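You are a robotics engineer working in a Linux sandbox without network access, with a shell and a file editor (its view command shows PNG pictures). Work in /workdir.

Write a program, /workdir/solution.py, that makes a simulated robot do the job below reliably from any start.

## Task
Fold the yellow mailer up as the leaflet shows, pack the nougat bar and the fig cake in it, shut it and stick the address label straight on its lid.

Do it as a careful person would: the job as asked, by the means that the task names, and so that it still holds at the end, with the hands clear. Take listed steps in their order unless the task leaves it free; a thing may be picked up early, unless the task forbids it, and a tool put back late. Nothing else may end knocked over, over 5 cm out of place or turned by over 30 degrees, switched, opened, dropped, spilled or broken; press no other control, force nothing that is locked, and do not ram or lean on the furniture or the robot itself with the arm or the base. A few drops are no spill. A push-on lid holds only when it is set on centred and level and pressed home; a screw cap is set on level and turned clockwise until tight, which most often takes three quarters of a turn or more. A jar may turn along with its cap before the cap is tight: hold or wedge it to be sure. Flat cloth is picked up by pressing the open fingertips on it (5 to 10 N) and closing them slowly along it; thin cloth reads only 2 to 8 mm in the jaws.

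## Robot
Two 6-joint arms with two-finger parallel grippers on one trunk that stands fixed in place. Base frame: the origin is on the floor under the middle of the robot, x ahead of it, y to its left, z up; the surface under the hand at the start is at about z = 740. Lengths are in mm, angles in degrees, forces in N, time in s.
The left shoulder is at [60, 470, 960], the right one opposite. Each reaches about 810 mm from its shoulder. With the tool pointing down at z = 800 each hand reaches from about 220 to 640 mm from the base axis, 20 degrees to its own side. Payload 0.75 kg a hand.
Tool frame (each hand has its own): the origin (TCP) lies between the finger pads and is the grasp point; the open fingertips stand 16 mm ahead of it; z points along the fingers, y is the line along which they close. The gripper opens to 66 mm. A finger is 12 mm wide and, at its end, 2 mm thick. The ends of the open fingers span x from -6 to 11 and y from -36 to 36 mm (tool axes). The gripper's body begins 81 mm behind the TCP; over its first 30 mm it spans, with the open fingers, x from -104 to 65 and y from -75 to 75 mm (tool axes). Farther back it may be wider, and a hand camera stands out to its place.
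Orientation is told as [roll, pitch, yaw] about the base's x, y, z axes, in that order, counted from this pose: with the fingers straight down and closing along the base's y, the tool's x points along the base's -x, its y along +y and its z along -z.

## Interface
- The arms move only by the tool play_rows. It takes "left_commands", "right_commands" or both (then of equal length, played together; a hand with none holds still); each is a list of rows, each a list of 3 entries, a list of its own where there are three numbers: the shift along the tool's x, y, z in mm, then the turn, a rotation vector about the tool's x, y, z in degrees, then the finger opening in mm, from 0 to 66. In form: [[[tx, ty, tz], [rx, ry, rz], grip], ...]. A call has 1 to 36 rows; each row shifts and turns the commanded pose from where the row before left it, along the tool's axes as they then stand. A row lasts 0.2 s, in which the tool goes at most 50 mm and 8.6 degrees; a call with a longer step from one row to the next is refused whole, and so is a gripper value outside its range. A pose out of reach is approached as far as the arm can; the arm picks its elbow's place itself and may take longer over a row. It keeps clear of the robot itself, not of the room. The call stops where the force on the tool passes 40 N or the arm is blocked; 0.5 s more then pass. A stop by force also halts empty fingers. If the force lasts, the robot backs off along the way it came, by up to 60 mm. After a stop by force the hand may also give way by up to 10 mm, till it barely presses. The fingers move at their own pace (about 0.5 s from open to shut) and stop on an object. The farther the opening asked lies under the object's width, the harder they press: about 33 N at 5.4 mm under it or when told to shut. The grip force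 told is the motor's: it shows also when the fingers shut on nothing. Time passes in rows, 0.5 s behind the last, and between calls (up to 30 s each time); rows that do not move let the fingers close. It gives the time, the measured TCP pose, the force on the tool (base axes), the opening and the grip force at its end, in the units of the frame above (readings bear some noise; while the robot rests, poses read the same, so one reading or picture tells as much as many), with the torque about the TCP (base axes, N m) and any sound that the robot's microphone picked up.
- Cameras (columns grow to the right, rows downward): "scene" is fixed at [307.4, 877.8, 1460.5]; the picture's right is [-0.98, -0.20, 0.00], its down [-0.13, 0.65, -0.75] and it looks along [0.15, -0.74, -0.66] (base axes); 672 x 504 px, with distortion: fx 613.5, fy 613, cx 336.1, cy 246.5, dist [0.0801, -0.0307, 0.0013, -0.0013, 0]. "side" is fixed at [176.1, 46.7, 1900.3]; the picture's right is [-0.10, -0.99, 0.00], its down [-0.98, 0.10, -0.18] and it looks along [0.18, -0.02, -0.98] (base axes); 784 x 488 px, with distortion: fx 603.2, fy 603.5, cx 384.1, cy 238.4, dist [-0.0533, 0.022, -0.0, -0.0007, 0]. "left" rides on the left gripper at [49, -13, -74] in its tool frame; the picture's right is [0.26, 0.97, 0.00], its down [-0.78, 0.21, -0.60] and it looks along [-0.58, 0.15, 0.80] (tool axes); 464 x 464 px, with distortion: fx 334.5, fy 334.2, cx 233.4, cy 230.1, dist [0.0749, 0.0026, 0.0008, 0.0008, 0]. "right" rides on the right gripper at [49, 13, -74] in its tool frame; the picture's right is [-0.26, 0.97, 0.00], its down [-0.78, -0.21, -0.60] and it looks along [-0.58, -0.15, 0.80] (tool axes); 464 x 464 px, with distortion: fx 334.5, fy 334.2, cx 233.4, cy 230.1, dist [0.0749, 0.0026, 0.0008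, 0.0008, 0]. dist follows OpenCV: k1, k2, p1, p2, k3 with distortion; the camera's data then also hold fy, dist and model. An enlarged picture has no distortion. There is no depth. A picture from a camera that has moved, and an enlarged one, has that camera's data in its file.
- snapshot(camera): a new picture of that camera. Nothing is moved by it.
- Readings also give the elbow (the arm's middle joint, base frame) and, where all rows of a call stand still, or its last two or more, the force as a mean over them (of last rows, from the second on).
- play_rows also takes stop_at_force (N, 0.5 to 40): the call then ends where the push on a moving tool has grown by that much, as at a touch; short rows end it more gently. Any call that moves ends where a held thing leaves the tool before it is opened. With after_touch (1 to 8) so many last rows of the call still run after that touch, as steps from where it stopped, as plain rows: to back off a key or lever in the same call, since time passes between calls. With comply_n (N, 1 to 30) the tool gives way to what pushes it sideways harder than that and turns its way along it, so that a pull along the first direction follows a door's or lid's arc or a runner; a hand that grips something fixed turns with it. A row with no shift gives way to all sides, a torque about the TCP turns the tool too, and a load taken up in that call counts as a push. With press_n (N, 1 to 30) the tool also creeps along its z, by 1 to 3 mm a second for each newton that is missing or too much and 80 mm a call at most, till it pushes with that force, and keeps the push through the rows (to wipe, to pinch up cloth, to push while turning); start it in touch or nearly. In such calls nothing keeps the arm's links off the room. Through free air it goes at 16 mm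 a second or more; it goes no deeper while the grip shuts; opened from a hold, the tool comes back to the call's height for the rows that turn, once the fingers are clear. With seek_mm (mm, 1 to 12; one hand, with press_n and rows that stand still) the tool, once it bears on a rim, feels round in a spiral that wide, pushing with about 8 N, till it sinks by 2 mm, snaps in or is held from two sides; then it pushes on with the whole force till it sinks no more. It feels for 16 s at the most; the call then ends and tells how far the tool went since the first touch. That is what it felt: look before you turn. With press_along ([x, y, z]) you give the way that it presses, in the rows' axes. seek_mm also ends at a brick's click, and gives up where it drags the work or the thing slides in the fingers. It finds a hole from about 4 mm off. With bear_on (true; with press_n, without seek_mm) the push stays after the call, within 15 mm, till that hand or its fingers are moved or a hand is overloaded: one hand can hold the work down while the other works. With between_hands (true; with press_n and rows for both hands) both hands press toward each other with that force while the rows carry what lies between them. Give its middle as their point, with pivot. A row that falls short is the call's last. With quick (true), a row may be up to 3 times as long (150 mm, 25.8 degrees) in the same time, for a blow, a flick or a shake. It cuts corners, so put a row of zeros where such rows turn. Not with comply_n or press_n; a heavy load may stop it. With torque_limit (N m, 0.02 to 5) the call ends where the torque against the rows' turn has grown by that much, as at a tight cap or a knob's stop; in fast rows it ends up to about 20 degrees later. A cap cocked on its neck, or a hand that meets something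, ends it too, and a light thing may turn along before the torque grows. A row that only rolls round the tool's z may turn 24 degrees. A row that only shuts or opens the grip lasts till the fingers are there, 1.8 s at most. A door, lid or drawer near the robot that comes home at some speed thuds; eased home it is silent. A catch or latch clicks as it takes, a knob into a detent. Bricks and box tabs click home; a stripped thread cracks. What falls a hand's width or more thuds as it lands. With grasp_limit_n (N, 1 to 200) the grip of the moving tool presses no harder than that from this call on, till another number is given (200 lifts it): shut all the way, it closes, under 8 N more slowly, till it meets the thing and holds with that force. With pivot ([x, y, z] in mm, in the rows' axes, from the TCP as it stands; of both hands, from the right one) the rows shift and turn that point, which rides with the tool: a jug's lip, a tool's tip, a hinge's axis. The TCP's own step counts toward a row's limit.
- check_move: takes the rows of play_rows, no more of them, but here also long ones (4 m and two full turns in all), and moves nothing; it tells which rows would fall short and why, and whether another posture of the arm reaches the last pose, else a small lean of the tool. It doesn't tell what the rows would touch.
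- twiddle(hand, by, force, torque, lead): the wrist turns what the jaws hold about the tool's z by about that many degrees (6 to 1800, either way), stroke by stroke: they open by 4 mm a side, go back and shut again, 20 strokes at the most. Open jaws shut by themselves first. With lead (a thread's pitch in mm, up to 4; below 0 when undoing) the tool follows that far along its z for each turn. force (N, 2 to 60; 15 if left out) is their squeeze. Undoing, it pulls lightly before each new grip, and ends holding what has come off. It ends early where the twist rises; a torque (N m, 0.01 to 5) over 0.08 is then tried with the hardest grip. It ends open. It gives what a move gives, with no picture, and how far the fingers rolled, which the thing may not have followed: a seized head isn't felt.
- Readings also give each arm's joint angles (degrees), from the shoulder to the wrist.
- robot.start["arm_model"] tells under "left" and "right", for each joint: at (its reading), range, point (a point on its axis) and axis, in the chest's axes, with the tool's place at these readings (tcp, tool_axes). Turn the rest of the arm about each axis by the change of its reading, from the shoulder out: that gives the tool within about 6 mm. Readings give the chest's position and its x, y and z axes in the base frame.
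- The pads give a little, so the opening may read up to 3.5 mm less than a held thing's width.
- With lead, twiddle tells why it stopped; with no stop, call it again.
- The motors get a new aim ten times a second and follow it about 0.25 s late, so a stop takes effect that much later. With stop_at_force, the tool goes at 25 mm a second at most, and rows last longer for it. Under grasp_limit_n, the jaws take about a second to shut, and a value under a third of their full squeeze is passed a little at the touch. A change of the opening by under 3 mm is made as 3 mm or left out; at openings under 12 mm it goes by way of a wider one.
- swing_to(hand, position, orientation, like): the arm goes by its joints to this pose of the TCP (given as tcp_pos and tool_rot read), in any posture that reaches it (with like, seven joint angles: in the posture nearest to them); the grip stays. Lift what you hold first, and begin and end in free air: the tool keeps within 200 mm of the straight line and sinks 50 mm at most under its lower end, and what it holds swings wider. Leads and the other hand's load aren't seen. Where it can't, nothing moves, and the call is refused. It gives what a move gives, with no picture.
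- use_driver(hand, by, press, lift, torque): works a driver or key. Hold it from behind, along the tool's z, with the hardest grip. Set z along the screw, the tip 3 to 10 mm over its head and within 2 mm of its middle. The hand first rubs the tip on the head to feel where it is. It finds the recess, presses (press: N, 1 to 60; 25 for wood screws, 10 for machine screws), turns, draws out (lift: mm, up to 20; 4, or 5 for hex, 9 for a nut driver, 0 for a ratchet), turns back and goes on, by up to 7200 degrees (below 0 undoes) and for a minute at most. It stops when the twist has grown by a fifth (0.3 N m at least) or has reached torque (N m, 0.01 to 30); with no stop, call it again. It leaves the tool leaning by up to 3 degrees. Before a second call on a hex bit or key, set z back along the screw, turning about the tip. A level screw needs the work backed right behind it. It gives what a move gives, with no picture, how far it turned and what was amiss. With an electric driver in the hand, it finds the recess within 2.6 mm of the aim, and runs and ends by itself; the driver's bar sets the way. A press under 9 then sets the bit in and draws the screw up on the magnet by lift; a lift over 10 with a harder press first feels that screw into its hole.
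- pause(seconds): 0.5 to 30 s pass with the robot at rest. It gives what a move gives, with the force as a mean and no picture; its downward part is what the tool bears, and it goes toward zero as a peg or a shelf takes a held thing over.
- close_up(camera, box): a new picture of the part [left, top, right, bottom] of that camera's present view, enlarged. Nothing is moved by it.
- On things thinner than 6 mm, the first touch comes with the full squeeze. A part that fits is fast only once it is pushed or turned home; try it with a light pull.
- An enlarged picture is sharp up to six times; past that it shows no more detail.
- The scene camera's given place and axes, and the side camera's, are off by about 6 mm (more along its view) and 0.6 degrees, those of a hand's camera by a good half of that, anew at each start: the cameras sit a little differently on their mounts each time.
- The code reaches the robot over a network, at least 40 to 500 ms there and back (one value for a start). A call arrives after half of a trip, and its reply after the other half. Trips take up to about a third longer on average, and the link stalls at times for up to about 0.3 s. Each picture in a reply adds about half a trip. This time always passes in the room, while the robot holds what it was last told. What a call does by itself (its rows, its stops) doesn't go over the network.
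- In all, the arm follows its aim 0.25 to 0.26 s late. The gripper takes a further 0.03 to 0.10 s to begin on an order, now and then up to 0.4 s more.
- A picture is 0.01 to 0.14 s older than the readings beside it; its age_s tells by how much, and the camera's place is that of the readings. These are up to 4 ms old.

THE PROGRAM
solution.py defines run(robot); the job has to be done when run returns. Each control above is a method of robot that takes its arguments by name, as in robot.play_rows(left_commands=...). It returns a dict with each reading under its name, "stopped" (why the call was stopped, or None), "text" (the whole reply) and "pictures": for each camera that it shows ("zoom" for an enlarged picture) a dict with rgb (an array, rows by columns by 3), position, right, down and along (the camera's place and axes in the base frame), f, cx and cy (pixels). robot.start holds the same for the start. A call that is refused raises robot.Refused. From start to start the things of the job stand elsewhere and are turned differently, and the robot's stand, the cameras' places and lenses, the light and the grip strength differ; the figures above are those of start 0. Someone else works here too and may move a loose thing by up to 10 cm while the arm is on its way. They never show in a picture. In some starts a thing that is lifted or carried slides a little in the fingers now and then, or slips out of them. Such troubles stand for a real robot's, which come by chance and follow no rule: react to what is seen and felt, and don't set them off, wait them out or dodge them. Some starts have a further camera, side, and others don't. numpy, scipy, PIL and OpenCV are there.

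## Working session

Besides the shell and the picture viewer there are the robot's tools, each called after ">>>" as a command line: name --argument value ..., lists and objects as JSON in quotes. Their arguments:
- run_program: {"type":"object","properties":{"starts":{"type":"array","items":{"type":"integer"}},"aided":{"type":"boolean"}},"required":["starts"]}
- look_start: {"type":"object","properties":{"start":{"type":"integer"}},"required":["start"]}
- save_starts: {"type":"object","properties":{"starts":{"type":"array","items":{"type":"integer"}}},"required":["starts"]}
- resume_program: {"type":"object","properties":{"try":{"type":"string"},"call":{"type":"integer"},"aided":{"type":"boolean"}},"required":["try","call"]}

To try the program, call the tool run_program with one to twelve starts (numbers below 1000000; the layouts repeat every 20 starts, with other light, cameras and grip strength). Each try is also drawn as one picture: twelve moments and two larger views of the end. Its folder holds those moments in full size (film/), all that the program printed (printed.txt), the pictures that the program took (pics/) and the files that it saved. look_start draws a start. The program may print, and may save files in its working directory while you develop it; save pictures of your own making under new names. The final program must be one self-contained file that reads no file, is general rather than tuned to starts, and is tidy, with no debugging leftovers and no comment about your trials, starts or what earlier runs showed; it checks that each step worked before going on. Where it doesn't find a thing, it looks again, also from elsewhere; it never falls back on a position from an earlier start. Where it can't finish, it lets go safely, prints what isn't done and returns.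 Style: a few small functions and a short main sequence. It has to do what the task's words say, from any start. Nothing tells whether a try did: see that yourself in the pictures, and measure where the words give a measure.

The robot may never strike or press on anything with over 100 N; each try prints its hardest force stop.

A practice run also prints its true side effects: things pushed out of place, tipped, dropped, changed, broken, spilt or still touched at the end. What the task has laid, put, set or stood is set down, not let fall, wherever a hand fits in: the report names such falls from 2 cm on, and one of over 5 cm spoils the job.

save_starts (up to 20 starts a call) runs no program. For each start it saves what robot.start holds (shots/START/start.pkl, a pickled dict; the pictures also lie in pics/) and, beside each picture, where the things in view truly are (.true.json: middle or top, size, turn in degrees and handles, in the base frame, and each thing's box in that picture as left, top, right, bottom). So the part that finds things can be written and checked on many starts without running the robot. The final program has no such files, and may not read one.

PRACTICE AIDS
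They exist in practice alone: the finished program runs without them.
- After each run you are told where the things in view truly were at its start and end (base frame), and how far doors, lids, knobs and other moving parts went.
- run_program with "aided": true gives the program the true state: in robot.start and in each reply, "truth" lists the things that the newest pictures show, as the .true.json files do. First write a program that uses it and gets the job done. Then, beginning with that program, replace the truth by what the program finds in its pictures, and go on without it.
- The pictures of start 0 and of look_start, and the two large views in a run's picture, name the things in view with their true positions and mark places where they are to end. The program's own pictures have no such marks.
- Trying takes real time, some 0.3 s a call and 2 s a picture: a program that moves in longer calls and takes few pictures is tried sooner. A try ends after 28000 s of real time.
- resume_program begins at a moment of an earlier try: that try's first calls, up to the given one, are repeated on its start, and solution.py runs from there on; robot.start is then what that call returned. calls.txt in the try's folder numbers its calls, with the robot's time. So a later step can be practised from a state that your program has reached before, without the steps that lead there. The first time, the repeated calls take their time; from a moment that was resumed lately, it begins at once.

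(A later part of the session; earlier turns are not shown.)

```bash
cd /workdir && cat src/e_*.py src/f_*.py
```

```text
STIFFNESS=np.array([2.8,3.6,6.5,1.,2.2,.25])
LAG_RISING=np.array([.2,.85,.4,.3,.35,.3])
LAG_FALLING=np.array([-.2,-1.45,-.55,-.3,-.45,-.3])
ROW_LIMIT=np.array([49,8.5])
NO_FORCE=np.zeros(3)
PLATE=np.array([[-200,-700,815],[172,700,845]])
class Aim(NamedTuple):
    """A tool pose, the opening of the fingers (None leaves it) and the force that the tool is to exert there."""
    pose:np.ndarray
    grip:float=None
    force:np.ndarray=NO_FORCE
def rows_between(A,B,grip,count):
    steps=[inv(blend(A,B,i/count))@blend(A,B,(i+1)/count) for i in range(count)]
    return [[step[:3,3].tolist(),rotvec(step[:3,:3]).tolist(),float(grip)] for step in steps]
def box_gap(points,low,high): return np.linalg.norm(np.maximum(np.maximum(low-points,points-high),0),axis=-1).min()
def rod_gap(points,a,b): return np.linalg.norm(points-a-np.outer(np.clip((points-a)@(b-a)/((b-a)@(b-a)),0,1),b-a),axis=1).min()
class Arm:
    """One soft arm. Its motors are led by what friction and the wanted force will take."""
    def __init__(self,bench,hand):
        self.bench=bench; self.hand=hand; self.grip=self.width(); self.hold=None; self.way=np.zeros(6); self.forget_aim()
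    def forget_aim(self):
        self.q=self.sprung=self.sent=self.joints(); self.force=NO_FORCE; self.bias=np.zeros(6)
    def joints(self): return told_joints(self.bench.reading,self.hand)
    def width(self): return self.bench.reading[self.hand+'_width']
    def squeeze(self): return self.bench.reading[self.hand+'_gripper_force']
    def at(self): return self.bench.rig.tool(self.hand,self.joints())
    def aim(self): return self.bench.rig.tool(self.hand,self.q)
    def solve(self,M,near=None):
        q=self.bench.rig.joints(self.hand,M,near)
        if not within_limits(q): raise Trouble(f'the {self.hand} hand cannot reach {M[:3,3].round()}')
        return q
    def reaches(self,M):
        q=self.bench.rig.joints(self.hand,M); return within_limits(q,4) and q[2]>28 and q[4]>15
    def lead(self,q,force):
        """What to tell the motors so that the joints get to q and the tool exerts a force."""
        sprung=q+jacobian(self.hand,q)[:3].T@force/1000/STIFFNESS
        self.way=np.clip(self.way+(sprung-self.sprung)/.25,-1,1); self.q,self.sprung,self.force=q,sprung,force
        return sprung+self.bias+(LAG_RISING*(1+self.way)+LAG_FALLING*(1-self.way))/2
    def go(self,*aims,**options): self.bench.go({self:list(aims)},**options)
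    def set_grip(self,width,wait=3,**options): self.go(Aim(self.aim(),width,self.force),wait=wait,**options)
    def unload(self): self.go(Aim(self.aim()))
    def back_off(self,distance): self.go(Aim(self.aim()@shift(0,0,-distance)))
    def rise(self,height): self.go(Aim(shift(0,0,height)@self.aim()))
    def trim(self): self.bias=self.bias+(self.q-self.joints())/2
    def settle(self,tries=3):
        """Works off what is left between the tool and its aim."""
        for _ in range(tries):
            if apart(self.at(),self.aim())[0]<1.2: return
            error=self.q-self.joints(); turning=(np.abs(error)>.12)&(error*self.way<=0)
            self.way=np.where(turning,np.sign(error),self.way)
            self.bench.send({self:[(np.where(turning,self.q+.8*np.where(error>0,LAG_RISING,LAG_FALLING),self.sent+error),self.grip)]})
    def body(self,q,width):
        """Convex pieces of the gripper and the arm in the base frame."""
        tool=self.bench.rig.tool(self.hand,q); joints=links(self.hand,q)[1]; cube=corners(*[(-23,23)]*3)
        return [apply(tool,piece) for piece in hand_shape(width)]+[np.r_[joints[i]+cube,joints[i+1]+cube] for i in (1,2)]
    def gap(self,q,width,obstacles,floor=TABLE):
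        """Least distance of the gripper and the forearm from some points, the table and the robot's own plate."""
        tool=self.bench.rig.tool(self.hand,q); local=apply(inv(tool),obstacles); pieces=hand_shape(width)
        own=apply(tool,np.concatenate(pieces)); joints=links(self.hand,q)[1]
        gaps=[box_gap(local,piece.min(0),piece.max(0)) for piece in pieces]
        return min(*gaps,rod_gap(obstacles,joints[2],joints[3])-40,own[:,2].min()-floor,box_gap(own,*PLATE))
    def route(self,M,width):
        """Joint angles along the shortest of a few detours to a pose that keeps clear of everything."""
        obstacles=self.bench.obstacles(self); goal=self.solve(M); rig=self.bench.rig; routes=[]
        raised=lambda A:[[]]+[[rig.joints(self.hand,shift(*offset)@A)] for offset in ((0,0,60),(0,0,150),(-50,60*SIDE[self.hand],110))]
        for leave in raised(self.aim()):
            for arrive in raised(M):
                for middle in ([],[self.solve(self.rest)]):
                    keys=[self.q,*leave,*middle,*arrive,goal]
                    if all(map(within_limits,keys[1:])): routes.append(between(keys,[3.5,3.5,4,7,7,8]))
        ends=self.gap(self.q,width,obstacles),self.gap(goal,width,obstacles); best=-np.inf,None
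        for path in sorted(routes,key=len):
            ramp=np.arange(len(path)); wanted=np.minimum(np.minimum(ends[0]+3*ramp,ends[1]+3*ramp[::-1])-2,25)
            margin=min(self.gap(q,width,obstacles)-least for q,least in zip(path,wanted))
            if margin>best[0]+2: best=margin,path
            if margin>=0: break
        note('   route',self.hand,len(best[1]),'margin %.0f'%best[0],np.round(ends),only=best[0]<0 or min(ends)<8)
        return best[1]
    def travel(self,aim,wait=0):
        """Goes to a pose through free air, in whatever way the joints need."""
        grip=self.grip if aim.grip is None else aim.grip
        self.bench.run({self:[(q,grip,NO_FORCE) for q in self.route(aim.pose,max(grip,self.grip))]},wait)
    def idle(self): return apart(self.aim(),self.rest)[0]<40
    def park(self):
        if not self.idle(): self.travel(Aim(self.rest))
    def mirrored(self,R):
        """For the right hand, the mirror image of an orientation meant for the left one."""
        flip=np.diag([1,SIDE[self.hand],1]); return flip@R@flip
    def view_pose(self,target,R,distance):
        """Free tool pose with the given orientation from which the camera looks at a target, or past it; else None."""
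        camera=pose([0,0,0],R)@self.bench.rig.mount[self.hand]; obstacles=self.bench.obstacles(self)
        position=np.clip(target-camera[:3,2]*distance-camera[:3,3],[230,-600,830],[560,600,1100])
        for share in np.arange(0,.8,.1):
            M=pose(position+share*([340,200*SIDE[self.hand],900]-position),R)
            if self.reaches(M) and self.gap(self.solve(M),66,obstacles)>35: return M
    def view_poses(self,target,distance,tilt):
        """Free poses for looking at a target from several sides, the best aimed first."""
        outward=np.degrees(np.arctan2(*(target-shoulder(self.hand))[1::-1])); mount=self.bench.rig.mount[self.hand]
        poses=[self.view_pose(target,lean(tilt,outward+turn,-90),distance) for turn in (0,50,-50,100,-100)]
        miss=lambda M:np.linalg.norm(apply(inv(M@mount),target)-distance*EZ)//30
        return sorted([M for M in poses if M is not None],key=miss)
class Arms:
    """Both arms, and the link to the robot."""
    def __init__(self,robot):
        self.robot=robot; self.reading=robot.start; self.rig=Rig(robot.start); self.heard=''
        self.arms={hand:Arm(self,hand) for hand in HANDS}
    def go(self,aims,step=25,turn=7,wait=0,**options):
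        """Moves arms together along straight lines through their aims."""
        aims={arm:[aim] if isinstance(aim,Aim) else aim for arm,aim in aims.items()}; paths={arm:[] for arm in aims}
        last={arm:(Aim(arm.aim(),arm.grip,arm.force),arm.q) for arm in aims}
        for i in range(max(map(len,aims.values()))):
            legs={arm:(*last[arm],way[min(i,len(way)-1)]) for arm,way in aims.items()}
            count=max(int(max(*apart(a.pose,b.pose)/[step,turn],np.linalg.norm(b.force-a.force)/6,1)+.99) for a,_,b in legs.values())
            for arm,(a,q,b) in legs.items():
                grip=a.grip if b.grip is None else b.grip
                for t in np.arange(1,count+1)/count:
                    q=arm.solve(blend(a.pose,b.pose,t),q); paths[arm].append((q,grip,a.force+(b.force-a.force)*t))
                last[arm]=Aim(b.pose,grip,b.force),q
        self.run(paths,wait,**options)
    def follow(self,aims_at,values,step=40,**options):
        """Moves arms through the aims that a function gives for each of some values."""
        aims=[aims_at(value) for value in values]
        self.go({arm:[entry[arm] for entry in aims] for arm in aims[0]},step,**options)
    def run(self,paths,wait=0,**options):
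        self.send({arm:[(arm.lead(q,force),grip) for q,grip,force in path+path[-1:]*wait] for arm,path in paths.items()},**options)
    def send(self,orders,**options):
        """Plays lists of motor angles and openings, in as few calls as fit."""
        done=0; length=max(map(len,orders.values()))
        while done<length:
            rows={arm:[] for arm in orders}; source=[]
            while done<length:
                legs={arm:(forward(arm.hand,arm.sent),forward(arm.hand,order[done][0])) for arm,order in orders.items()}
                count=max(int(max(apart(*leg)/ROW_LIMIT))+1 for leg in legs.values())
                if source and len(source)+count>36: break
                for arm,order in orders.items():
                    arm.sent,arm.grip=order[done]; rows[arm]+=rows_between(*legs[arm],arm.grip,count)
                source+=[done]*count; done+=1
            self.reading=self.robot.play_rows(**{arm.hand+'_commands':rows[arm] for arm in rows},**options)
            self.heard+=str(self.reading.get('heard','')); why=self.reading['stopped'] or ''
            if 'left the tool' in why:
                done=source[int(why.split('row ')[1].split()[0])-1]
                for arm in self.arms.values():
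                    orders.setdefault(arm,[(arm.sent,arm.grip)]*length); arm.sent=arm.joints()
            elif why or 'short' in self.reading['text']:
                for arm in self.arms.values(): arm.forget_aim()
                note('TEXT',[x for x in self.reading['text'].split('\n') if 'short' in x]); raise Trouble(why or 'an arm fell short of its aim')
CELL=10
MAP_X,MAP_Y,MAP_Z=np.arange(220,800,CELL),np.arange(-480,680,CELL),TABLE+np.arange(2,280,20)
VOXELS=corners(MAP_X,MAP_Y,MAP_Z).reshape(len(MAP_X),len(MAP_Y),len(MAP_Z),3)
BLANK_MIDDLE=np.array([0,50,0])
WORK_SPACE=corners(np.arange(250,620,40),np.arange(-200,260,40),[TABLE,TABLE+100])
CALIBRATION_VIEWS=((0,-58,-60,380),(10,-58,10,340),(35,-58,35,300),(35,-108,-20,300),(-15,-58,-100,300),(40,-3,-160,300),(15,-58,170,340),(30,-58,120,260))
class Bench(Arms):
    """The arms with what they know of the table: the mailer, and the space that was seen to be empty."""
    def __init__(self,robot):
        super().__init__(robot); self.mailer=None; self.empty=np.zeros(VOXELS.shape[:3],bool)
        self.lens={name:Camera(picture) for name,picture in robot.start['pictures'].items()}
        for arm in self.arms.values(): arm.rest=self.rest_pose(arm)
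    def rest_pose(self,arm):
        """A pose beside the work from which the hand's camera sees it and the arm hides the least from the fixed ones."""
        def hidden(M):
            cameras=[Camera(self.robot.start['pictures'][name]) for name in self.rig.fixed]
            for camera in cameras:
                for piece in arm.body(arm.solve(M),66): camera.hide(piece)
            return -sum(camera.sample(WORK_SPACE)[1].mean() for camera in cameras)-abs(M[1,3])/4000
        places=[np.array([x,y*SIDE[arm.hand],1000]) for x in (250,330,450) for y in (310,420)]
        return min([pose(place,lean(10,np.degrees(np.arctan2(*(MIDDLE-place)[1::-1])),-90)) for place in places],key=hidden)
    def picture(self,name,points=None):
        """A new picture of a hand's camera, or a fixed camera's close-up of some points."""
        if name in HANDS:
            camera=Camera(self.robot.snapshot(camera=name)['pictures'][name]); camera.play=2.
            camera.pose=self.rig.camera(name,self.arms[name].joints())
        else:
            pixels=self.lens[name].project(points,self.rig.fixed[name]); size=self.lens[name].size
            box=np.r_[np.clip(pixels.min(0)-20,0,size-60),np.clip(pixels.max(0)+20,60,size)]
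            camera=Camera(self.robot.close_up(camera=name,box=box.tolist())['pictures']['zoom']); camera.pose=self.rig.fixed[name]
        for hand,arm in self.arms.items():
            for piece in arm.body(arm.joints(),arm.width())[:6 if hand==name else None]: camera.hide(piece,3 if hand==name else 6)
        camera.hide(corners(np.linspace(*PLATE[:,0],9),np.linspace(*PLATE[:,1],29),PLATE[:,2])); camera.name=name
        return camera
    def pictures(self,points):
        """New pictures of some points by all cameras that have them in view."""
        def sees(hand):
            return self.lens[hand].sample(points,self.rig.camera(hand,self.arms[hand].joints()))[1].mean()>.25
        return [self.picture(name,points) for name in [*self.rig.fixed,*filter(sees,HANDS)]]
    def carve(self,camera):
        """Notes as empty the space through which a picture shows the table or the flat blank."""
        colour,shown=camera.sample(VOXELS); eye=camera.pose[:3,3]
        foot=eye+(VOXELS-eye)*((eye[2]-TABLE)/np.maximum(eye[2]-VOXELS[...,2:],1))
        on_blank=np.linalg.norm(foot-apply(self.mailer.pose,BLANK_MIDDLE),axis=-1)<260
        self.empty|=shown&(like_table(colour)+like_card(colour)*on_blank>.6)
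    def heights(self):
        """How many levels of the map may be filled over each place."""
        return ndimage.grey_opening(np.cumprod(~self.empty,axis=2).sum(2),2)
    def things(self):
        """Points on top of whatever stands round the mailer."""
        levels=self.heights(); rows,columns=np.nonzero(levels); return (VOXELS[rows,columns,levels[rows,columns]-1]+10*EZ)[::2]
    def obstacles(self,arm):
        """Points on all that an arm has to keep clear of."""
        other=self.arms[HANDS[arm.hand=='left']]; pieces=other.body(other.q,other.grip)
        points=[piece+(piece[::-1]-piece)*share for piece in pieces for share in (0,.15,.3,.45)]
        if self.mailer is not None: points+=[self.mailer.points(),self.things()]
        return np.concatenate(points)
    def fit(self,cameras,doubt,or_else=()):
        """Fits the mailer to some pictures, and searches round its believed place if they don't bear it out there."""
        mailer=self.mailer; doubt=np.r_[doubt,list(mailer.doubt.values())]; fit=max([Fit(cameras,Mailer(mailer.pose,mailer.angles|other),doubt) for other in ({},*or_else)],key=Fit.score)
        if fit.score()<.7:
            fit=max(fit,Fit(cameras,Mailer(search_mailer(cameras,mailer,128,40),mailer.angles),doubt),key=Fit.score)
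        return fit
    def look(self,tag='',aloft=False,by=None,or_else=()):
        """Updates the belief about the mailer. With by, it is placed as that arm's own camera has it."""
        doubt=(10,10,10,3,3,4) if aloft else (8,8,1 if by else .5,.4,.4,3); cameras=self.pictures(self.mailer.points())
        for camera in cameras:
            if by: camera.play=.2 if camera.name==by.hand else 3.
        fit=self.fit(cameras,doubt,or_else)
        for arm in self.arms.values():
            if fit.score()<.5 and arm.idle():
                for M in arm.view_poses(self.mailer.points().mean(0),380,0)[:1]:
                    arm.travel(Aim(M),wait=1); fit=self.fit(self.pictures(self.mailer.points()),doubt,or_else); arm.park()
        checked(self,fit,tag)
        if fit.score()<.4: raise Trouble('the mailer is not where it should be')
        seen=fit.mailer(); self.mailer.pose=seen.pose; self.mailer.angles=seen.angles
        if not aloft: self.mailer.pose=pose(seen.pose[:3,3] if by else [*seen.pose[:2,3],TABLE],Rz(yaw_of(seen.pose)))
        for name,spread in zip(NAMES[1:],fit.spread[6:]): self.mailer.doubt[name]=max(spread,min(self.mailer.doubt[name],4))
        for arm in self.arms.values():
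            if arm.hold: arm.hold.renew()
    def find_blank(self):
        """Finds the flat blank, and by it where the fixed cameras truly are."""
        cameras=[self.picture(name,VOXELS[:45,15:90,0].reshape(-1,3)-[100,0,0]) for name in self.rig.fixed]
        places=corners(np.arange(100,700,8),np.arange(-350,450,8),[TABLE])
        card=places[sum(like_card(colour)*shown for colour,shown in (camera.sample(places) for camera in cameras))>.5]
        if len(card)<300: raise Trouble('there is no flat mailer in view')
        guess=Mailer(pose(np.median(card,axis=0),np.eye(3))); self.mailer=Mailer(search_mailer(cameras,guess,128,180))
        doubt=np.r_[15,15,12,.7,.7,3,list(self.mailer.doubt.values())]
        for name in self.rig.fixed:
            camera=self.picture(name,self.mailer.points()); fit=Fit([camera],self.mailer,doubt)
            note('fixed',name,round(fit.score(),2),fit.change[:6],fit.spread[:6])
            if fit.score()>.4: self.rig.fixed[name]=camera.pose=self.mailer.pose@inv(fit.mailer().pose)@camera.pose
        for name in self.rig.fixed: self.carve(self.picture(name,VOXELS[::5,::5,0].reshape(-1,3)))
    def calibrate(self,arm):
        """Shows the flat blank to a hand's camera from many postures, to learn how the arm's readings err."""
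        used=0
        for tilt,azimuth,roll,distance in CALIBRATION_VIEWS:
            M=arm.view_pose(apply(self.mailer.pose,BLANK_MIDDLE),arm.mirrored(lean(tilt,azimuth,roll)),distance)
            if M is None: continue
            arm.travel(Aim(M,66),wait=1); camera=self.picture(arm.hand); camera.play=.01
            doubt=np.r_[np.repeat([15,4] if used<3 else [8,2],3),list(self.mailer.doubt.values())]
            guess=Mailer(search_mailer([camera],self.mailer,64,16)); fit=Fit([camera],guess,doubt)
            if used>2 and apart(fit.mailer().pose,self.mailer.pose)[0]>10 or fit.score()<.6:
                self.look('moved?'); fit=Fit([camera],Mailer(search_mailer([camera],self.mailer,64,16)),doubt)
            note('view',arm.hand,round(fit.score(),2),len(fit.matched),change_between(fit.mailer().pose,self.mailer.pose,self.mailer.pose[:3,3]),arm.q.round())
            if fit.score()>.6:
                self.rig.add_view(arm.hand,arm.joints(),fit,self.mailer.pose); used+=1
                if used in (1,3,5): self.mailer.pose=self.rig.solve()@self.mailer.pose
                camera.pose=self.mailer.pose@inv(fit.mailer().pose)@camera.pose; self.carve(camera)
        if used<4: raise Trouble(f'the {arm.hand} camera does not make out the mailer')
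        self.mailer.pose=self.rig.solve()@self.mailer.pose; arm.park()
```

```bash
cd /workdir && cat src/g_*.py src/h_*.py src/i_*.py
```

```text
STAGE=np.array([450,10,-100])
PLACES=np.arange(275,520,10),np.arange(-120,200,10),np.arange(-180,180,10)
DRAG_SPOTS=[(side*x,y) for side in (1,-1) for x,y in ((128,0),(190,0),(120,85),(120,-85),(108,183),(45,256))]
def blank_pose(place):
    """Pose of the flat blank whose middle lies at x, y and a turn."""
    return on_table(*place)@shift(*-BLANK_MIDDLE)
def blank_place(mailer): return np.r_[apply(mailer.pose,BLANK_MIDDLE)[:2],yaw_of(mailer.pose)]
def crowding(bench):
    """For each of the places, how hard the flat blank would crowd the other things there."""
    free=bench.heights()==0; free[:3]=True
    room=CELL*(ndimage.distance_transform_edt(free)-ndimage.distance_transform_edt(~free))
    rim=MARK_PLACE[MARK_BEYOND<0][::3]-BLANK_MIDDLE; middles=corners(*PLACES[:2],[0])-[MAP_X[0],MAP_Y[0],0]; costs=[]
    for yaw in PLACES[2]:
        cells=(middles[:,None]+rim@Rz(yaw).T)[...,:2].transpose(2,0,1)/CELL
        costs.append((np.maximum(25-ndimage.map_coordinates(room,cells,order=1,mode='nearest'),0)**2).sum(1)/25)
    return np.array(costs).T.reshape([len(axis) for axis in PLACES])
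def plan_drag(bench):
    """Places that lead the blank through free room to where its front wall can be raised."""
    cost=crowding(bench); grid=corners(*PLACES).reshape(*cost.shape,3); steps=corners(*[(-1,0,1)]*3).astype(int)
    goal=np.unravel_index((cost+(((grid-STAGE)/[3.5,8,3])**2).sum(-1)).argmin(),cost.shape); lengths=np.linalg.norm(steps,axis=1)
    left=np.full(cost.shape,1e6)
    for _ in range(80):
        left[goal]=0; left=ndimage.grey_erosion(left,structure=-lengths.reshape(3,3,3),mode='wrap')+cost/20+.01; left[[0,-1]]=left[:,[0,-1]]=1e6
    left[goal]=0; here=blank_place(bench.mailer); offset=grid-here; offset[...,2]=wrap(offset[...,2])
    cell=np.unravel_index((np.linalg.norm(offset,axis=-1)+left/1e3).argmin(),cost.shape); path=[here]
    while cell!=goal and len(path)<100:
        near=(cell+steps)%cost.shape; cell=tuple(near[(left[tuple(near.T)]+lengths+1e3*(lengths==0)).argmin()])
        path.append(np.r_[grid[cell][:2],path[-1][2]+wrap(grid[cell][2]-path[-1][2])])
def drag_aim(arm,place,spot,height,force=0):
    point=apply(blank_pose(place),[*spot,height])
    return Aim(tip(point,Ry(np.interp(point[0],[260,380],[25,0]))@arm.mirrored(lean(20,-90,180))),0,-force*EZ)
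def drag_spots(bench,path):
    """Two spots far apart on the blank's small flaps that the hands can follow along a path; None if there are none."""
    things=bench.things(); places=path[[0,len(path)//2,-1]]
    def free(arm,spot):
        poses=[drag_aim(arm,place,spot,3).pose for place in places]
        return all(arm.reaches(M) and arm.gap(arm.solve(M),0,things,0)>18 for M in poses)
    def spread(pair):
        ways=np.array([Rz(place[2])[:2,:2]@np.subtract(*pair) for place in places])
        return min(ways[:,1].min()+100,np.linalg.norm(ways[0]),300)-abs(ways[:,0]).max()/10
    left,right=[[spot for spot in DRAG_SPOTS if free(arm,spot)] for arm in bench.arms.values()]
    pair=max([(a,b) for a in left for b in right],key=spread,default=None)
    return pair if pair and spread(pair)>150 else None
def drag(bench,path):
    """Leads the flat blank along some places, or the first of them, with a fingertip of each hand."""
    while (spots:=drag_spots(bench,path)) is None:
        if len(path)<3: raise Trouble('the hands cannot get at the flat mailer')
        path=path[:-1]
    path=ndimage.uniform_filter1d(np.r_[path[:1],path,path[-1:]],3,axis=0,mode='nearest'); note('spots',spots,path[-1])
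    def aims(place,*how): return {arm:drag_aim(arm,place,spot,*how) for arm,spot in zip(bench.arms.values(),spots)}
    for arm,aim in aims(path[0],45).items(): arm.travel(aim)
    bench.go(aims(path[0],12)); bench.go(aims(path[0],3),step=5); bench.go(aims(path[0],3,6))
    bench.follow(lambda place:aims(place,3,6),path,step=5,wait=1); tr(bench,'dragged')
    bench.go(aims(path[-1],3)); bench.go(aims(path[-1],45)); bench.mailer.pose=blank_pose(path[-1]); bench.look('dragged')
def place_blank(bench):
    for _ in range(12):
        path=plan_drag(bench); way=np.abs(path-path[0]); note('plan',path[0],path[-1],len(path))
        if (way[-1]<[14,18,8]).all(): return
        drag(bench,path[np.cumprod((way<[150,150,52]).all(1))>0])
    raise Trouble('the flat mailer does not follow the fingers')
class End:
    """The mailer as one hand has it before it: that hand's end is +x, so that one set of moves serves both."""
    def __init__(self,bench,hand):
        self.bench=bench; self.hand=hand; self.near=bench.arms[hand]; self.far=bench.arms[HANDS[hand=='left']]
        self.flip=np.diag([-SIDE[hand],1,1,1.]); self.flip_tool=np.diag([1,-SIDE[hand],1,1.])
    def name(self,panel): return panel if panel in PANELS else f'{self.hand} {panel}'
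    def named(self,**angles): return {self.name(panel):angle for panel,angle in angles.items()}
    def __getitem__(self,panel): return self.bench.mailer.angles[self.name(panel)]
    def __setitem__(self,panel,angle): self.bench.mailer.bend(self.name(panel),angle)
    def panel(self,panel): return self.flip@panel_poses(self.bench.mailer.angles)[self.name(panel)]@self.flip
    def local(self,M): return inv(self.bench.mailer.pose@self.flip)@M@self.flip_tool
    def aim(self,M,grip=None,force=NO_FORCE):
        """The aim in the base frame for a tool pose and a force in this end's frame."""
        frame=self.bench.mailer.pose@self.flip; return Aim(frame@M@self.flip_tool,grip,frame[:3,:3]@force)
class Hold:
    """A hand's pinch on one panel of the mailer."""
    def __init__(self,end,panel,grasp=None):
        self.end=end; self.panel=panel; self.grasp=grasp; end.near.hold=self
        if grasp is None: self.renew()
    def renew(self): self.grasp=inv(self.end.panel(self.panel))@self.end.local(self.end.near.aim())
    def pose(self): return self.end.aim(self.end.panel(self.panel)@self.grasp).pose
def pinch(x,y,heading,camera_side):
    """Tool pose that takes the flat blank by its faces at x, y."""
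    return tip([x,y,CARD/2],axes(Rz(heading)@EX,x=camera_side*Rz(heading)@EY))
def shut_on(end,panel,least=1.,most=4.5,grasp=None):
    """Shuts the fingers on a panel, and makes sure by their opening that they have it."""
    arm=end.near; arm.set_grip(0); tr(end.bench,'pinched '+panel)
    if not least<arm.width()<most: raise Trouble(f'the {arm.hand} hand missed the {panel} panel')
    Hold(end,panel,grasp)
def let_go(arm,width=26,distance=70):
    arm.hold=None; arm.unload(); arm.set_grip(width); arm.back_off(distance)
def carry(bench,where=None,press=3,step=12,turn=4,wait=0,along=dict,**angles):
    """Moves the mailer to a pose and its creases to some angles; the hands that pinch it go along."""
    mailer=bench.mailer; start=mailer.pose; where=start if where is None else where
    holders=[arm for arm in bench.arms.values() if arm.hold]; bends={name:(mailer.angles[name],angle) for name,angle in angles.items()}
    distance,angle=apart(start,where); count=int(max(distance/step,(angle+max([abs(b-a) for a,b in bends.values()],default=0))/turn))+1
    def aims(share):
        mailer.pose=blend(start,where,share)
        for name,(a,b) in bends.items(): mailer.bend(name,a+(b-a)*share)
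        return {arm:Aim(arm.hold.pose(),0,-press*EZ) for arm in holders}|along()
    bench.follow(aims,np.arange(1,count+1)/count,wait=wait)
    for arm in holders:
        if arm.width()<.8: arm.hold=None; raise Trouble(f'the mailer slipped out of the {arm.hand} hand')
def polar(radius,angle,beside=0): return Ry(-angle)@[radius,0,-beside]
def raise_front(end):
    """One hand lifts the blank's front edge, rolls a fingertip under it, pushes the wall up and pinches it.

    The other hand holds the blank down: behind the back crease while the edge hangs by friction, then on the base.
    """
    bench=end.bench; lifter,holder=end.near,end.far; place_blank(bench); front=pose([30,-59,CARD/2],Rz(-90))
    def hold(height,force=NO_FORCE,rock=9):
        return end.aim(finger([24,70,height],Rz(12)@Rx(-rock)@lean(40,0,90),66,EY),66,force)
    def corner(point,tilt,skew,yaw,width,force):
        R=Rz(yaw)@Ry(tilt)@axes(-EZ,y=EX)@Ry(skew); return end.aim(front@pose(point-R@[-3,width/2,14.5],R),width,front[:3,:3]@force)
    def stand(height,force=NO_FORCE): return corner(np.array([64.5,0,height-CARD/2]),5,2,-8,30,force)
    def arc(key):
        angle,radius,inward,upward,*posture,rock=key; end['front']=angle
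        return {lifter:corner(polar(radius,angle,CARD/2),*posture,polar(-inward,angle,-upward)),holder:hold(5,-(2+.5*inward)*EY-17*EZ,rock)}
    def move(*keys): bench.follow(arc,keys,step=8,turn=4); tr(bench,'front %d'%keys[-1][0],TRUTH.get('back'),TRUTH.get('@front',{}).get('centre'))
    holder.travel(hold(37)); lifter.travel(stand(35),wait=1); bench.look('edge',by=lifter)
    bench.go({holder:hold(12),lifter:stand(8)}); holder.settle(2); lifter.settle(2)
    bench.go({holder:[hold(5),hold(5,-17*EZ)],lifter:[stand(0),stand(0,-6*EZ)]},step=4)
    move((0,60,16,-2,5,2,-8,30,9)); move((4,60,16,1,5,2,-8,30,9),(13,60,16,1,5,2,-8,30,9))
    move((13,60,16,1,5,-20,-8,30,9),(13,60,16,1,18,-20,13,30,9))
    move((20,59.5,13,3,25,-20,13,30,8),(26,59.5,10,6,26,-20,13,30,3))
    move(*[(*key,7,26,-20,13,30,-1) for key in ((32,59,8),(40,58,6),(50,56,5))],(60,52,4,7,24,-17,6,30,-1),(72,45,0,7,18,-15,0,30,-1))
    bench.look('pushed',or_else=[{'front':0}])
    if end['front']<45: raise Trouble('the front wall slipped off the finger')
    move(*[(72,radius,0,6,18,-15,0,width,-1) for radius,width in ((43,20),(36,12),(36,6),(36,2.8))])
    shut_on(end,'front'); holder.go(hold(15)); holder.back_off(130); holder.park(); bench.look('front held')
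def crease_front(end):
    """Bends the front wall far enough over to make it stay up."""
    bench=end.bench; carry(bench,front=90,press=7); carry(bench,on_table(330,45,-88),front=100)
    carry(bench,front=144,press=8,wait=1); tr(bench,'over'); carry(bench,front=95); bench.look('creased')
def sloped(x,y,height,slope,roll):
    """Pose of the blank lifted at its front, with its far end on the table."""
    return on_table(x,y,-90)@about([-62,0,0],Ry(-roll))@shift(0,0,height)@about([0,59,0],Rx(-slope))
def raise_back(end):
    """The other hand holds the blank up by its front wall, so that this one can take the back wall and bend it."""
    bench=end.bench; arm=end.near
    for slope,x,y in ((8,345,30),(16,340,25),(25,330,10),(37,305,-11)):
        carry(bench,sloped(x,y,225.5*cos_sin(slope)[1],slope,slope*.4),0,20,6,front=np.interp(slope,[0,37],[90,58]))
    tr(bench,'tipped'); bench.mailer.pose=end.far.at()@inv(end.far.aim())@bench.mailer.pose; held=end.far.hold.grasp
    grasp=pinch(80,89,214,1); end['back']=15; around=shift(0,0,-6)@end.panel('back')@grasp
    arm.travel(end.aim(shift(0,0,30)@around@shift(0,0,-80),60))
    arm.go(end.aim(around@shift(0,0,-70)),end.aim(around),step=15); arm.settle(); tr(bench,'around')
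    arm.go(end.aim(end.panel('back')@grasp,0)); shut_on(end,'back',grasp=grasp)
    carry(bench,sloped(335,20,85,15,5),0,front=75,back=45); tr(bench,'half')
    carry(bench,on_table(390,30,-90),front=92,back=80); tr(bench,'down')
    let_go(end.far,24,60); end.far.park(); carry(bench,back=108,press=8,wait=1); tr(bench,'over'); carry(bench,back=91)
    carry(bench,on_table(455,30,-90)); carry(bench,press=12,wait=1); bench.look('walls')
```

```bash
cd /workdir && cat src/j_*.py src/k_*.py src/z_*.py
```

```text
def fold_ear(end,wall,farthest):
    """Pushes the ear of the front or back wall in, and beyond, so that it stays there."""
    bench=end.bench; arm=end.near; ear=wall+' ear'; sign=1 if wall=='back' else -1; slant=cos_sin(end[wall])[0]
    def aims(angle):
        end[ear]=np.clip(angle,0,178); by=lambda *values:np.interp(angle,[0,60,90,160],values); height=by(21,22,23,23)
        R=Rz(sign*by(5,-2,-6,-18 if wall=='back' else -9))@Ry(by(52,55,58,62))@axes(-EZ,x=EX)
        point=[95,59-CARD/2+height*slant,height]+Rz(-angle)@[by(42,41,40,37),by(10,5,5,4),0]
        return {arm:end.aim(tip(point*[1,sign,1],R),0)}
    before=end[ear]; start=aims(min(before,60)-18)[arm].pose; end[ear]=before
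    arm.travel(Aim(shift(0,0,75)@start@shift(0,0,-35),0)); arm.go(Aim(shift(0,0,20)@start@shift(0,0,-15)),Aim(start),step=15)
    bench.follow(aims,np.ravel(between([[min(before,60)-18],[farthest]],8)),wait=1); tr(bench,'ear in')
    bench.follow(aims,np.ravel(between([[farthest],[72]],6))); end[ear]=80; arm.back_off(30); arm.rise(60); bench.look(ear)
def under_side(end):
    """Gets a finger under the side's flaps while the other hand tips the mailer, and keeps it under their edge as it is set down."""
    bench=end.bench; arm=end.near; flat=bench.mailer.pose; frame=flat@end.flip; by_back_wall=end.far.hold.panel=='back'
    if by_back_wall: y,height,tipped=24,16,flat@about([0,-59,0],Rx(36))
    else: y,height,tipped=0,72,shift(0,0,52)@frame@about([-100,0,0],Ry(-12))@end.flip
    def at(x,z): return Aim(frame@tip([x,y,z],Ry(42)@axes(-EZ,x=-EY))@end.flip_tool,0)
    def under_edge():
        x,_,z=apply(inv(frame)@bench.mailer.pose@end.flip,[98,y*1.5,0]); return {arm:at(x+np.sqrt(121**2-(height+30-z)**2)-12,height)}
    arm.travel(at(255,height+60)); carry(bench,tipped,2,wait=1,**{'back':76} if by_back_wall else {}); tr(bench,'tipped')
    arm.go(at(234,height),under_edge()[arm],step=12); tr(bench,'at edge')
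    carry(bench,flat,10,step=8,along=under_edge,**{'back':80} if by_back_wall else {}); tr(bench,'lowered')
    return [(8,4,35,y,42,0,0,0),(30,8,24,y-10,42,0,0,0)] if by_back_wall else [(50,10,22,y,42,0,0,0)]
def roll_side(end):
    """Raises the outer wall and rolls the inner one over the ears, with one finger holding the front wall upright."""
    bench=end.bench; arm=end.near; keys=under_side(end)
    def aims(key):
        outer,roll,radius,y,outward,forward,yaw,width=key
        end['outer']=outer; end['top']=np.interp(roll,[0,28,95,180],[0,14,78,90]); end['inner']=roll-end['top']
        R=Ry(outward)@Rx(forward)@Rz(-yaw)@axes(-EZ,x=-EY)
        return {arm:end.aim(tip(apply(end.panel('inner'),[164+radius,y,-1.5]),R,-width/2),width)}
    def move(tag,*more):
        keys.extend(more); bench.follow(aims,between(keys,[5,6,4,6,6,6,7,6]),wait=1); del keys[:-1]; tr(bench,tag)
    move('half',(60,14,17,-6,48,0,0,0)); bench.look('half',or_else=[end.named(outer=0,top=0,inner=0)])
    if end['outer']<40: raise Trouble('the side flaps slipped off the finger')
    if end.far.hold.panel=='back': carry(bench,press=12,back=89); bench.look('wall')
    move('up',(78,24,19,-34,30,8,-30,0),(90,44,20,-34,6,12,-92,0)); bench.look('up')
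    move('over',(90,48,20,-34,4,12,-92,66),(90,52,20,-34,4,36,-92,66)); end['front']=90
    move('upright',(90,66,20,-34,4,42,-92,33)); move('flat',(90,118,20,-34,4,32,-92,28)); move('locked',(90,150,20,-34,0,22,-92,26))
    move('swung',(90,150,20,-34,0,15,-92,56),(90,150,20,-32,4,12,-140,56),(90,150,20,-30,10,10,-180,45)); bench.look('swung')
    move('deep',(90,138,32,-30,8,8,-180,52),(90,140,45,-30,6,6,-180,52)); move('rolled',(90,160,46,-28,3,4,-180,27)); move('home',(90,170,46,-26,0,2,-180,17))
    bench.heard=''
    for tilt,x in ((3,91),(6,92),(9,93),(12,94),(0,95)):
        arm.go(end.aim(tip([x,-26,17],Ry(tilt)@Rx(2)@axes(-EZ,x=EY)),0),turn=2,wait=1); tr(bench,'rock %d'%tilt)
    end['top']=end['inner']=90; arm.set_grip(30); arm.back_off(70); bench.look('rolled')
def press_top(end):
    """Presses the rolled wall down, so that its tabs go home."""
    def at(height,force=0): return end.aim(tip([92,-15,height],axes(-EZ,x=EY)),0,-force*EZ)
    arm=end.near; arm.go(at(75),at(68)); arm.settle(); arm.go(at(62),at(62,18),step=4,wait=1); tr(end.bench,'pressed'); arm.go(at(62),at(100))
    for panel in ('outer','top','inner','front ear','back ear','front','back'): end.bench.mailer.bend(end.name(panel),90,.5 if ' ' in end.name(panel) else 1.5)
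def take_side(end):
    """This hand takes hold of its finished side wall, and the other one lets go."""
    def at(height): return end.aim(tip([94.8,-20,height],Rx(6)@axes(-EZ,x=EY)),30)
    arm=end.near; arm.travel(at(100)); arm.go(at(18),step=15); arm.settle(); shut_on(end,'outer',6,12)
    if end.far.hold: let_go(end.far,30); end.far.rise(60); end.far.park()
    end.bench.look('holds side')
def slide_to(bench,x,y):
    for arm in bench.arms.values():
        if not arm.hold: arm.park()
    carry(bench,on_table(x,y,-90)); carry(bench,press=12,wait=1); bench.look('slid')
def fold_wing(end):
    """Pushes a wing of the lid round with one finger and squeezes it flat with the other behind the lid."""
    bench=end.bench; arm=end.near; R=Ry(68)@axes(-EZ,x=EX); end['lid']=0
    def aims(angle):
        end['wing']=max(angle,0); point=apply(end.panel('lid'),[87,180,CARD/2])+Rz(-angle)@[38,np.interp(angle,[0,40,90,135],[8,4,3,1.5]),0]
        width=np.clip(64-point[1],8,66) if angle>30 else 20
        return {arm:end.aim(finger(point,R,width,-EY),width)}
    start=aims(-20)[arm]; arm.travel(Aim(shift(0,0,40)@start.pose@shift(0,0,-50),start.grip)); arm.go(start,step=15)
    bench.follow(aims,np.arange(-12,173,8),wait=1); arm.set_grip(0); tr(bench,'wing flat')
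    bench.follow(aims,np.arange(164,70,-8)); end['wing']=95; arm.back_off(50); bench.look('wing')
def pin_down(end):
    """This hand lets go of its wall and holds the mailer down by the wall's top."""
    def at(x,height,force=0): return end.aim(tip([x,0,height],Ry(45)@axes(-EZ,x=-EY)),0,-force*EZ)
    arm=end.near
    if arm.hold: let_go(arm,24); arm.go(end.aim(shift(90,-30,30)@end.local(arm.aim())))
    arm.travel(at(170,100)); end.bench.look('pin'); arm.go(at(100,80),at(95,68)); arm.settle(); arm.go(at(95,62),at(95,62,18),step=4); tr(end.bench,'pinned')
def crease_tuck(end):
    bench=end.bench; arm=end.near; grasp=pinch(71,255,172,-1); around=end.aim(end.panel('tuck')@grasp,30)
    arm.travel(Aim(around.pose@shift(0,0,-60),30)); arm.go(around,step=15); arm.settle(); shut_on(end,'tuck',grasp=grasp)
    carry(bench,press=0,turn=6,wait=1,tuck=104,lid=0); tr(bench,'creased'); carry(bench,press=0,turn=6,tuck=62)
    let_go(arm,16,90); end['tuck']=52; bench.look('tuck')
def shut_lid(end):
    """Brings the lid down with a finger on each side of the tuck's crease, so that the tuck goes in behind the front wall."""
    bench=end.bench; arm=end.near
    def straddle(key):
        end['lid'],end['tuck'],radius,tilt,standoff,force,slack=key; lid=end.panel('lid')
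        point=apply(end.panel('tuck'),[0,232.5+radius,-1-standoff]); width=(apply(lid,-EZ)-point)@lid[:3,2]/(Rx(tilt)@EY@lid[:3,2])
        width=np.clip(width+slack,1.8*slack,66)
        return end.aim(finger(point,Rx(tilt)@Ry(15)@axes(-EZ,x=EX),width,-EY),width,-force*lid[:3,1])
    def press(angle,force=8):
        end['lid']=angle
        return {arm:end.aim(finger(apply(end.panel('lid'),[0,196,-1]),Rx(20)@Ry(15)@axes(-EZ,x=EX),66,EY),66,-force*EZ)}
    keys=[(end['lid'],end['tuck'],33,5,15,0,25),(end['lid'],end['tuck'],33,5,0,0,20),(18,78,33,5,0,4,10),(42,103,33,5,0,5,0),(55,110,33,14,0,5,0),(64,110,32,20,0,5,0),(72,106,30,24,0,5,0)]
    start=straddle(keys[0]); arm.travel(end.aim(shift(150,0,30)@end.local(start.pose),start.grip)); arm.go(Aim(shift(0,0,25)@start.pose),start)
    for key in between(keys,[5,9,9,9,30,9,8]): arm.go(straddle(key)); arm.trim(); tr(bench,'lid %d %d'%tuple(key[:2]))
    arm.bias=np.zeros(6); bench.go(press(72,4),wait=1); bench.look('opened')
    bench.follow(press,np.arange(75,91,3)); bench.go(press(90,15),wait=1); tr(bench,'shut'); arm.rise(70); end['tuck']=90
    end.far.unload(); end.far.rise(15); end.far.back_off(50); arm.park(); end.far.park(); bench.look('shut')
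def survey(bench):
    for arm in bench.arms.values(): arm.park()
    bench.find_blank()
def fold_ears(end,farthest):
    for wall in ('front','back'): fold_ear(end,wall,farthest)
def steps(bench):
    left,right=End(bench,'left'),End(bench,'right')
    return [('survey',survey,bench),('calibrate left',bench.calibrate,left.near),('calibrate right',bench.calibrate,right.near),('place',place_blank,bench),
        ('front',raise_front,left),('crease',crease_front,left),('back',raise_back,right),
        ('left ears',fold_ears,left,146),('left side',roll_side,left),('left top',press_top,left),('left hold',take_side,left),('slide',slide_to,bench,385,100),
        ('right ears',fold_ears,right,165),('right side',roll_side,right),('right top',press_top,right),('centre',slide_to,bench,395,40),
        ('right wing',fold_wing,right),('right hold',take_side,right),('firm',slide_to,bench,395,40),('left wing',fold_wing,left),('pin',pin_down,right),
        ('tuck',crease_tuck,left),('shut',shut_lid,left)]
```

```bash
cd /workdir; ls exp; cat exp/e18.py; echo ------; cat exp/e19.py
```

```text
e1.py
e10.py
e11.py
e12.py
e13.py
e14.py
e15.py
e16.py
e17.py
e18.py
e19.py
e2.py
e20.py
e21.py
e22.py
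e3.py
e4.py
e5.py
e6.py
e7.py
e8.py
e9.py
m21.py
p0.py
def main(robot):
    a,box,L,R=prefix0(robot); flat=box_pose(390,30,-90)
    g=raise_front(a,L); crease_front(a,box,g,flat)
    gb=raise_back(a,R,g,flat); a.snap('scene'); a.snap('side'); tr(a,'walls')
    fold_ear(a,L,gb,'fear'); fold_ear(a,L,gb,'bear'); a.snap('right'); tr(a,'ears')
    fold_side(a,L,gb); a.snap('scene'); a.snap('right'); tr(a,'side')
    look(a,box); v=L; h=v.near; Rr=frame(-EZ,x=-EX)@Rz(0)
    Rr=frame(-EZ,x=EY)
    a.go(**{h:v.put(tip([92,-15,75],Rr),0)}); a.go(**{h:v.put(tip([92,-15,68],Rr),0)}); a.settle(h)
    for f in (5,12,20,26):
        a.go(step=4,wait=1,**{h:v.put(tip([92,-15,62],Rr),0,-f*EZ)}); tr(a,'press %d'%f); note([l for l in a.r['text'].split('\n') if not l.startswith(('left','right','chest','time'))])
    a.go(**{h:v.put(tip([92,-15,100],Rr),0)}); a.snap('right'); tr(a,'end')
------
def main(robot):
    a,box,L,R=prefix0(robot); flat=box_pose(390,30,-90)
    g=raise_front(a,L); crease_front(a,box,g,flat)
    gb=raise_back(a,R,g,flat); a.snap('scene'); a.snap('side'); tr(a,'walls')
    fold_ear(a,L,gb,'fear'); fold_ear(a,L,gb,'bear'); a.snap('right'); tr(a,'ears')
    fold_side(a,L,gb); a.snap('scene'); a.snap('right'); tr(a,'side')
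    look(a,box); v=L; h=v.near; Rr=frame(-EZ,x=-EX)@Rz(0)
    Rr=frame(-EZ,x=EY)
    a.go(**{h:v.put(tip([92,-15,75],Rr),0)}); a.go(**{h:v.put(tip([92,-15,68],Rr),0)}); a.settle(h)
    for f in (5,12,20,26):
        a.go(step=4,wait=1,**{h:v.put(tip([92,-15,62],Rr),0,-f*EZ)}); tr(a,'press %d'%f); note([l for l in a.r['text'].split('\n') if not l.startswith(('left','right','chest','time'))])
    a.go(**{h:v.put(tip([92,-15,100],Rr),0)}); a.snap('right'); tr(a,'end')
    g=take_wall(a,L); let_go(a,'right',30,70); look(a,box,'front','back'); g.renew(a); tr(a,'swapped')
    carry(a,box,[g],box_pose(385,100,-90),press=3); carry(a,box,[g],press=12,wait=1); tr(a,'shifted')
    fold_ear(a,R,g,'fear',165); fold_ear(a,R,g,'bear',165); a.snap('scene'); look(a,box,'front','back','fearR','bearR'); tr(a,'right ears')
    fold_side(a,R,g); look(a,box); press_top(a,R); a.snap('scene'); tr(a,'right side')
```

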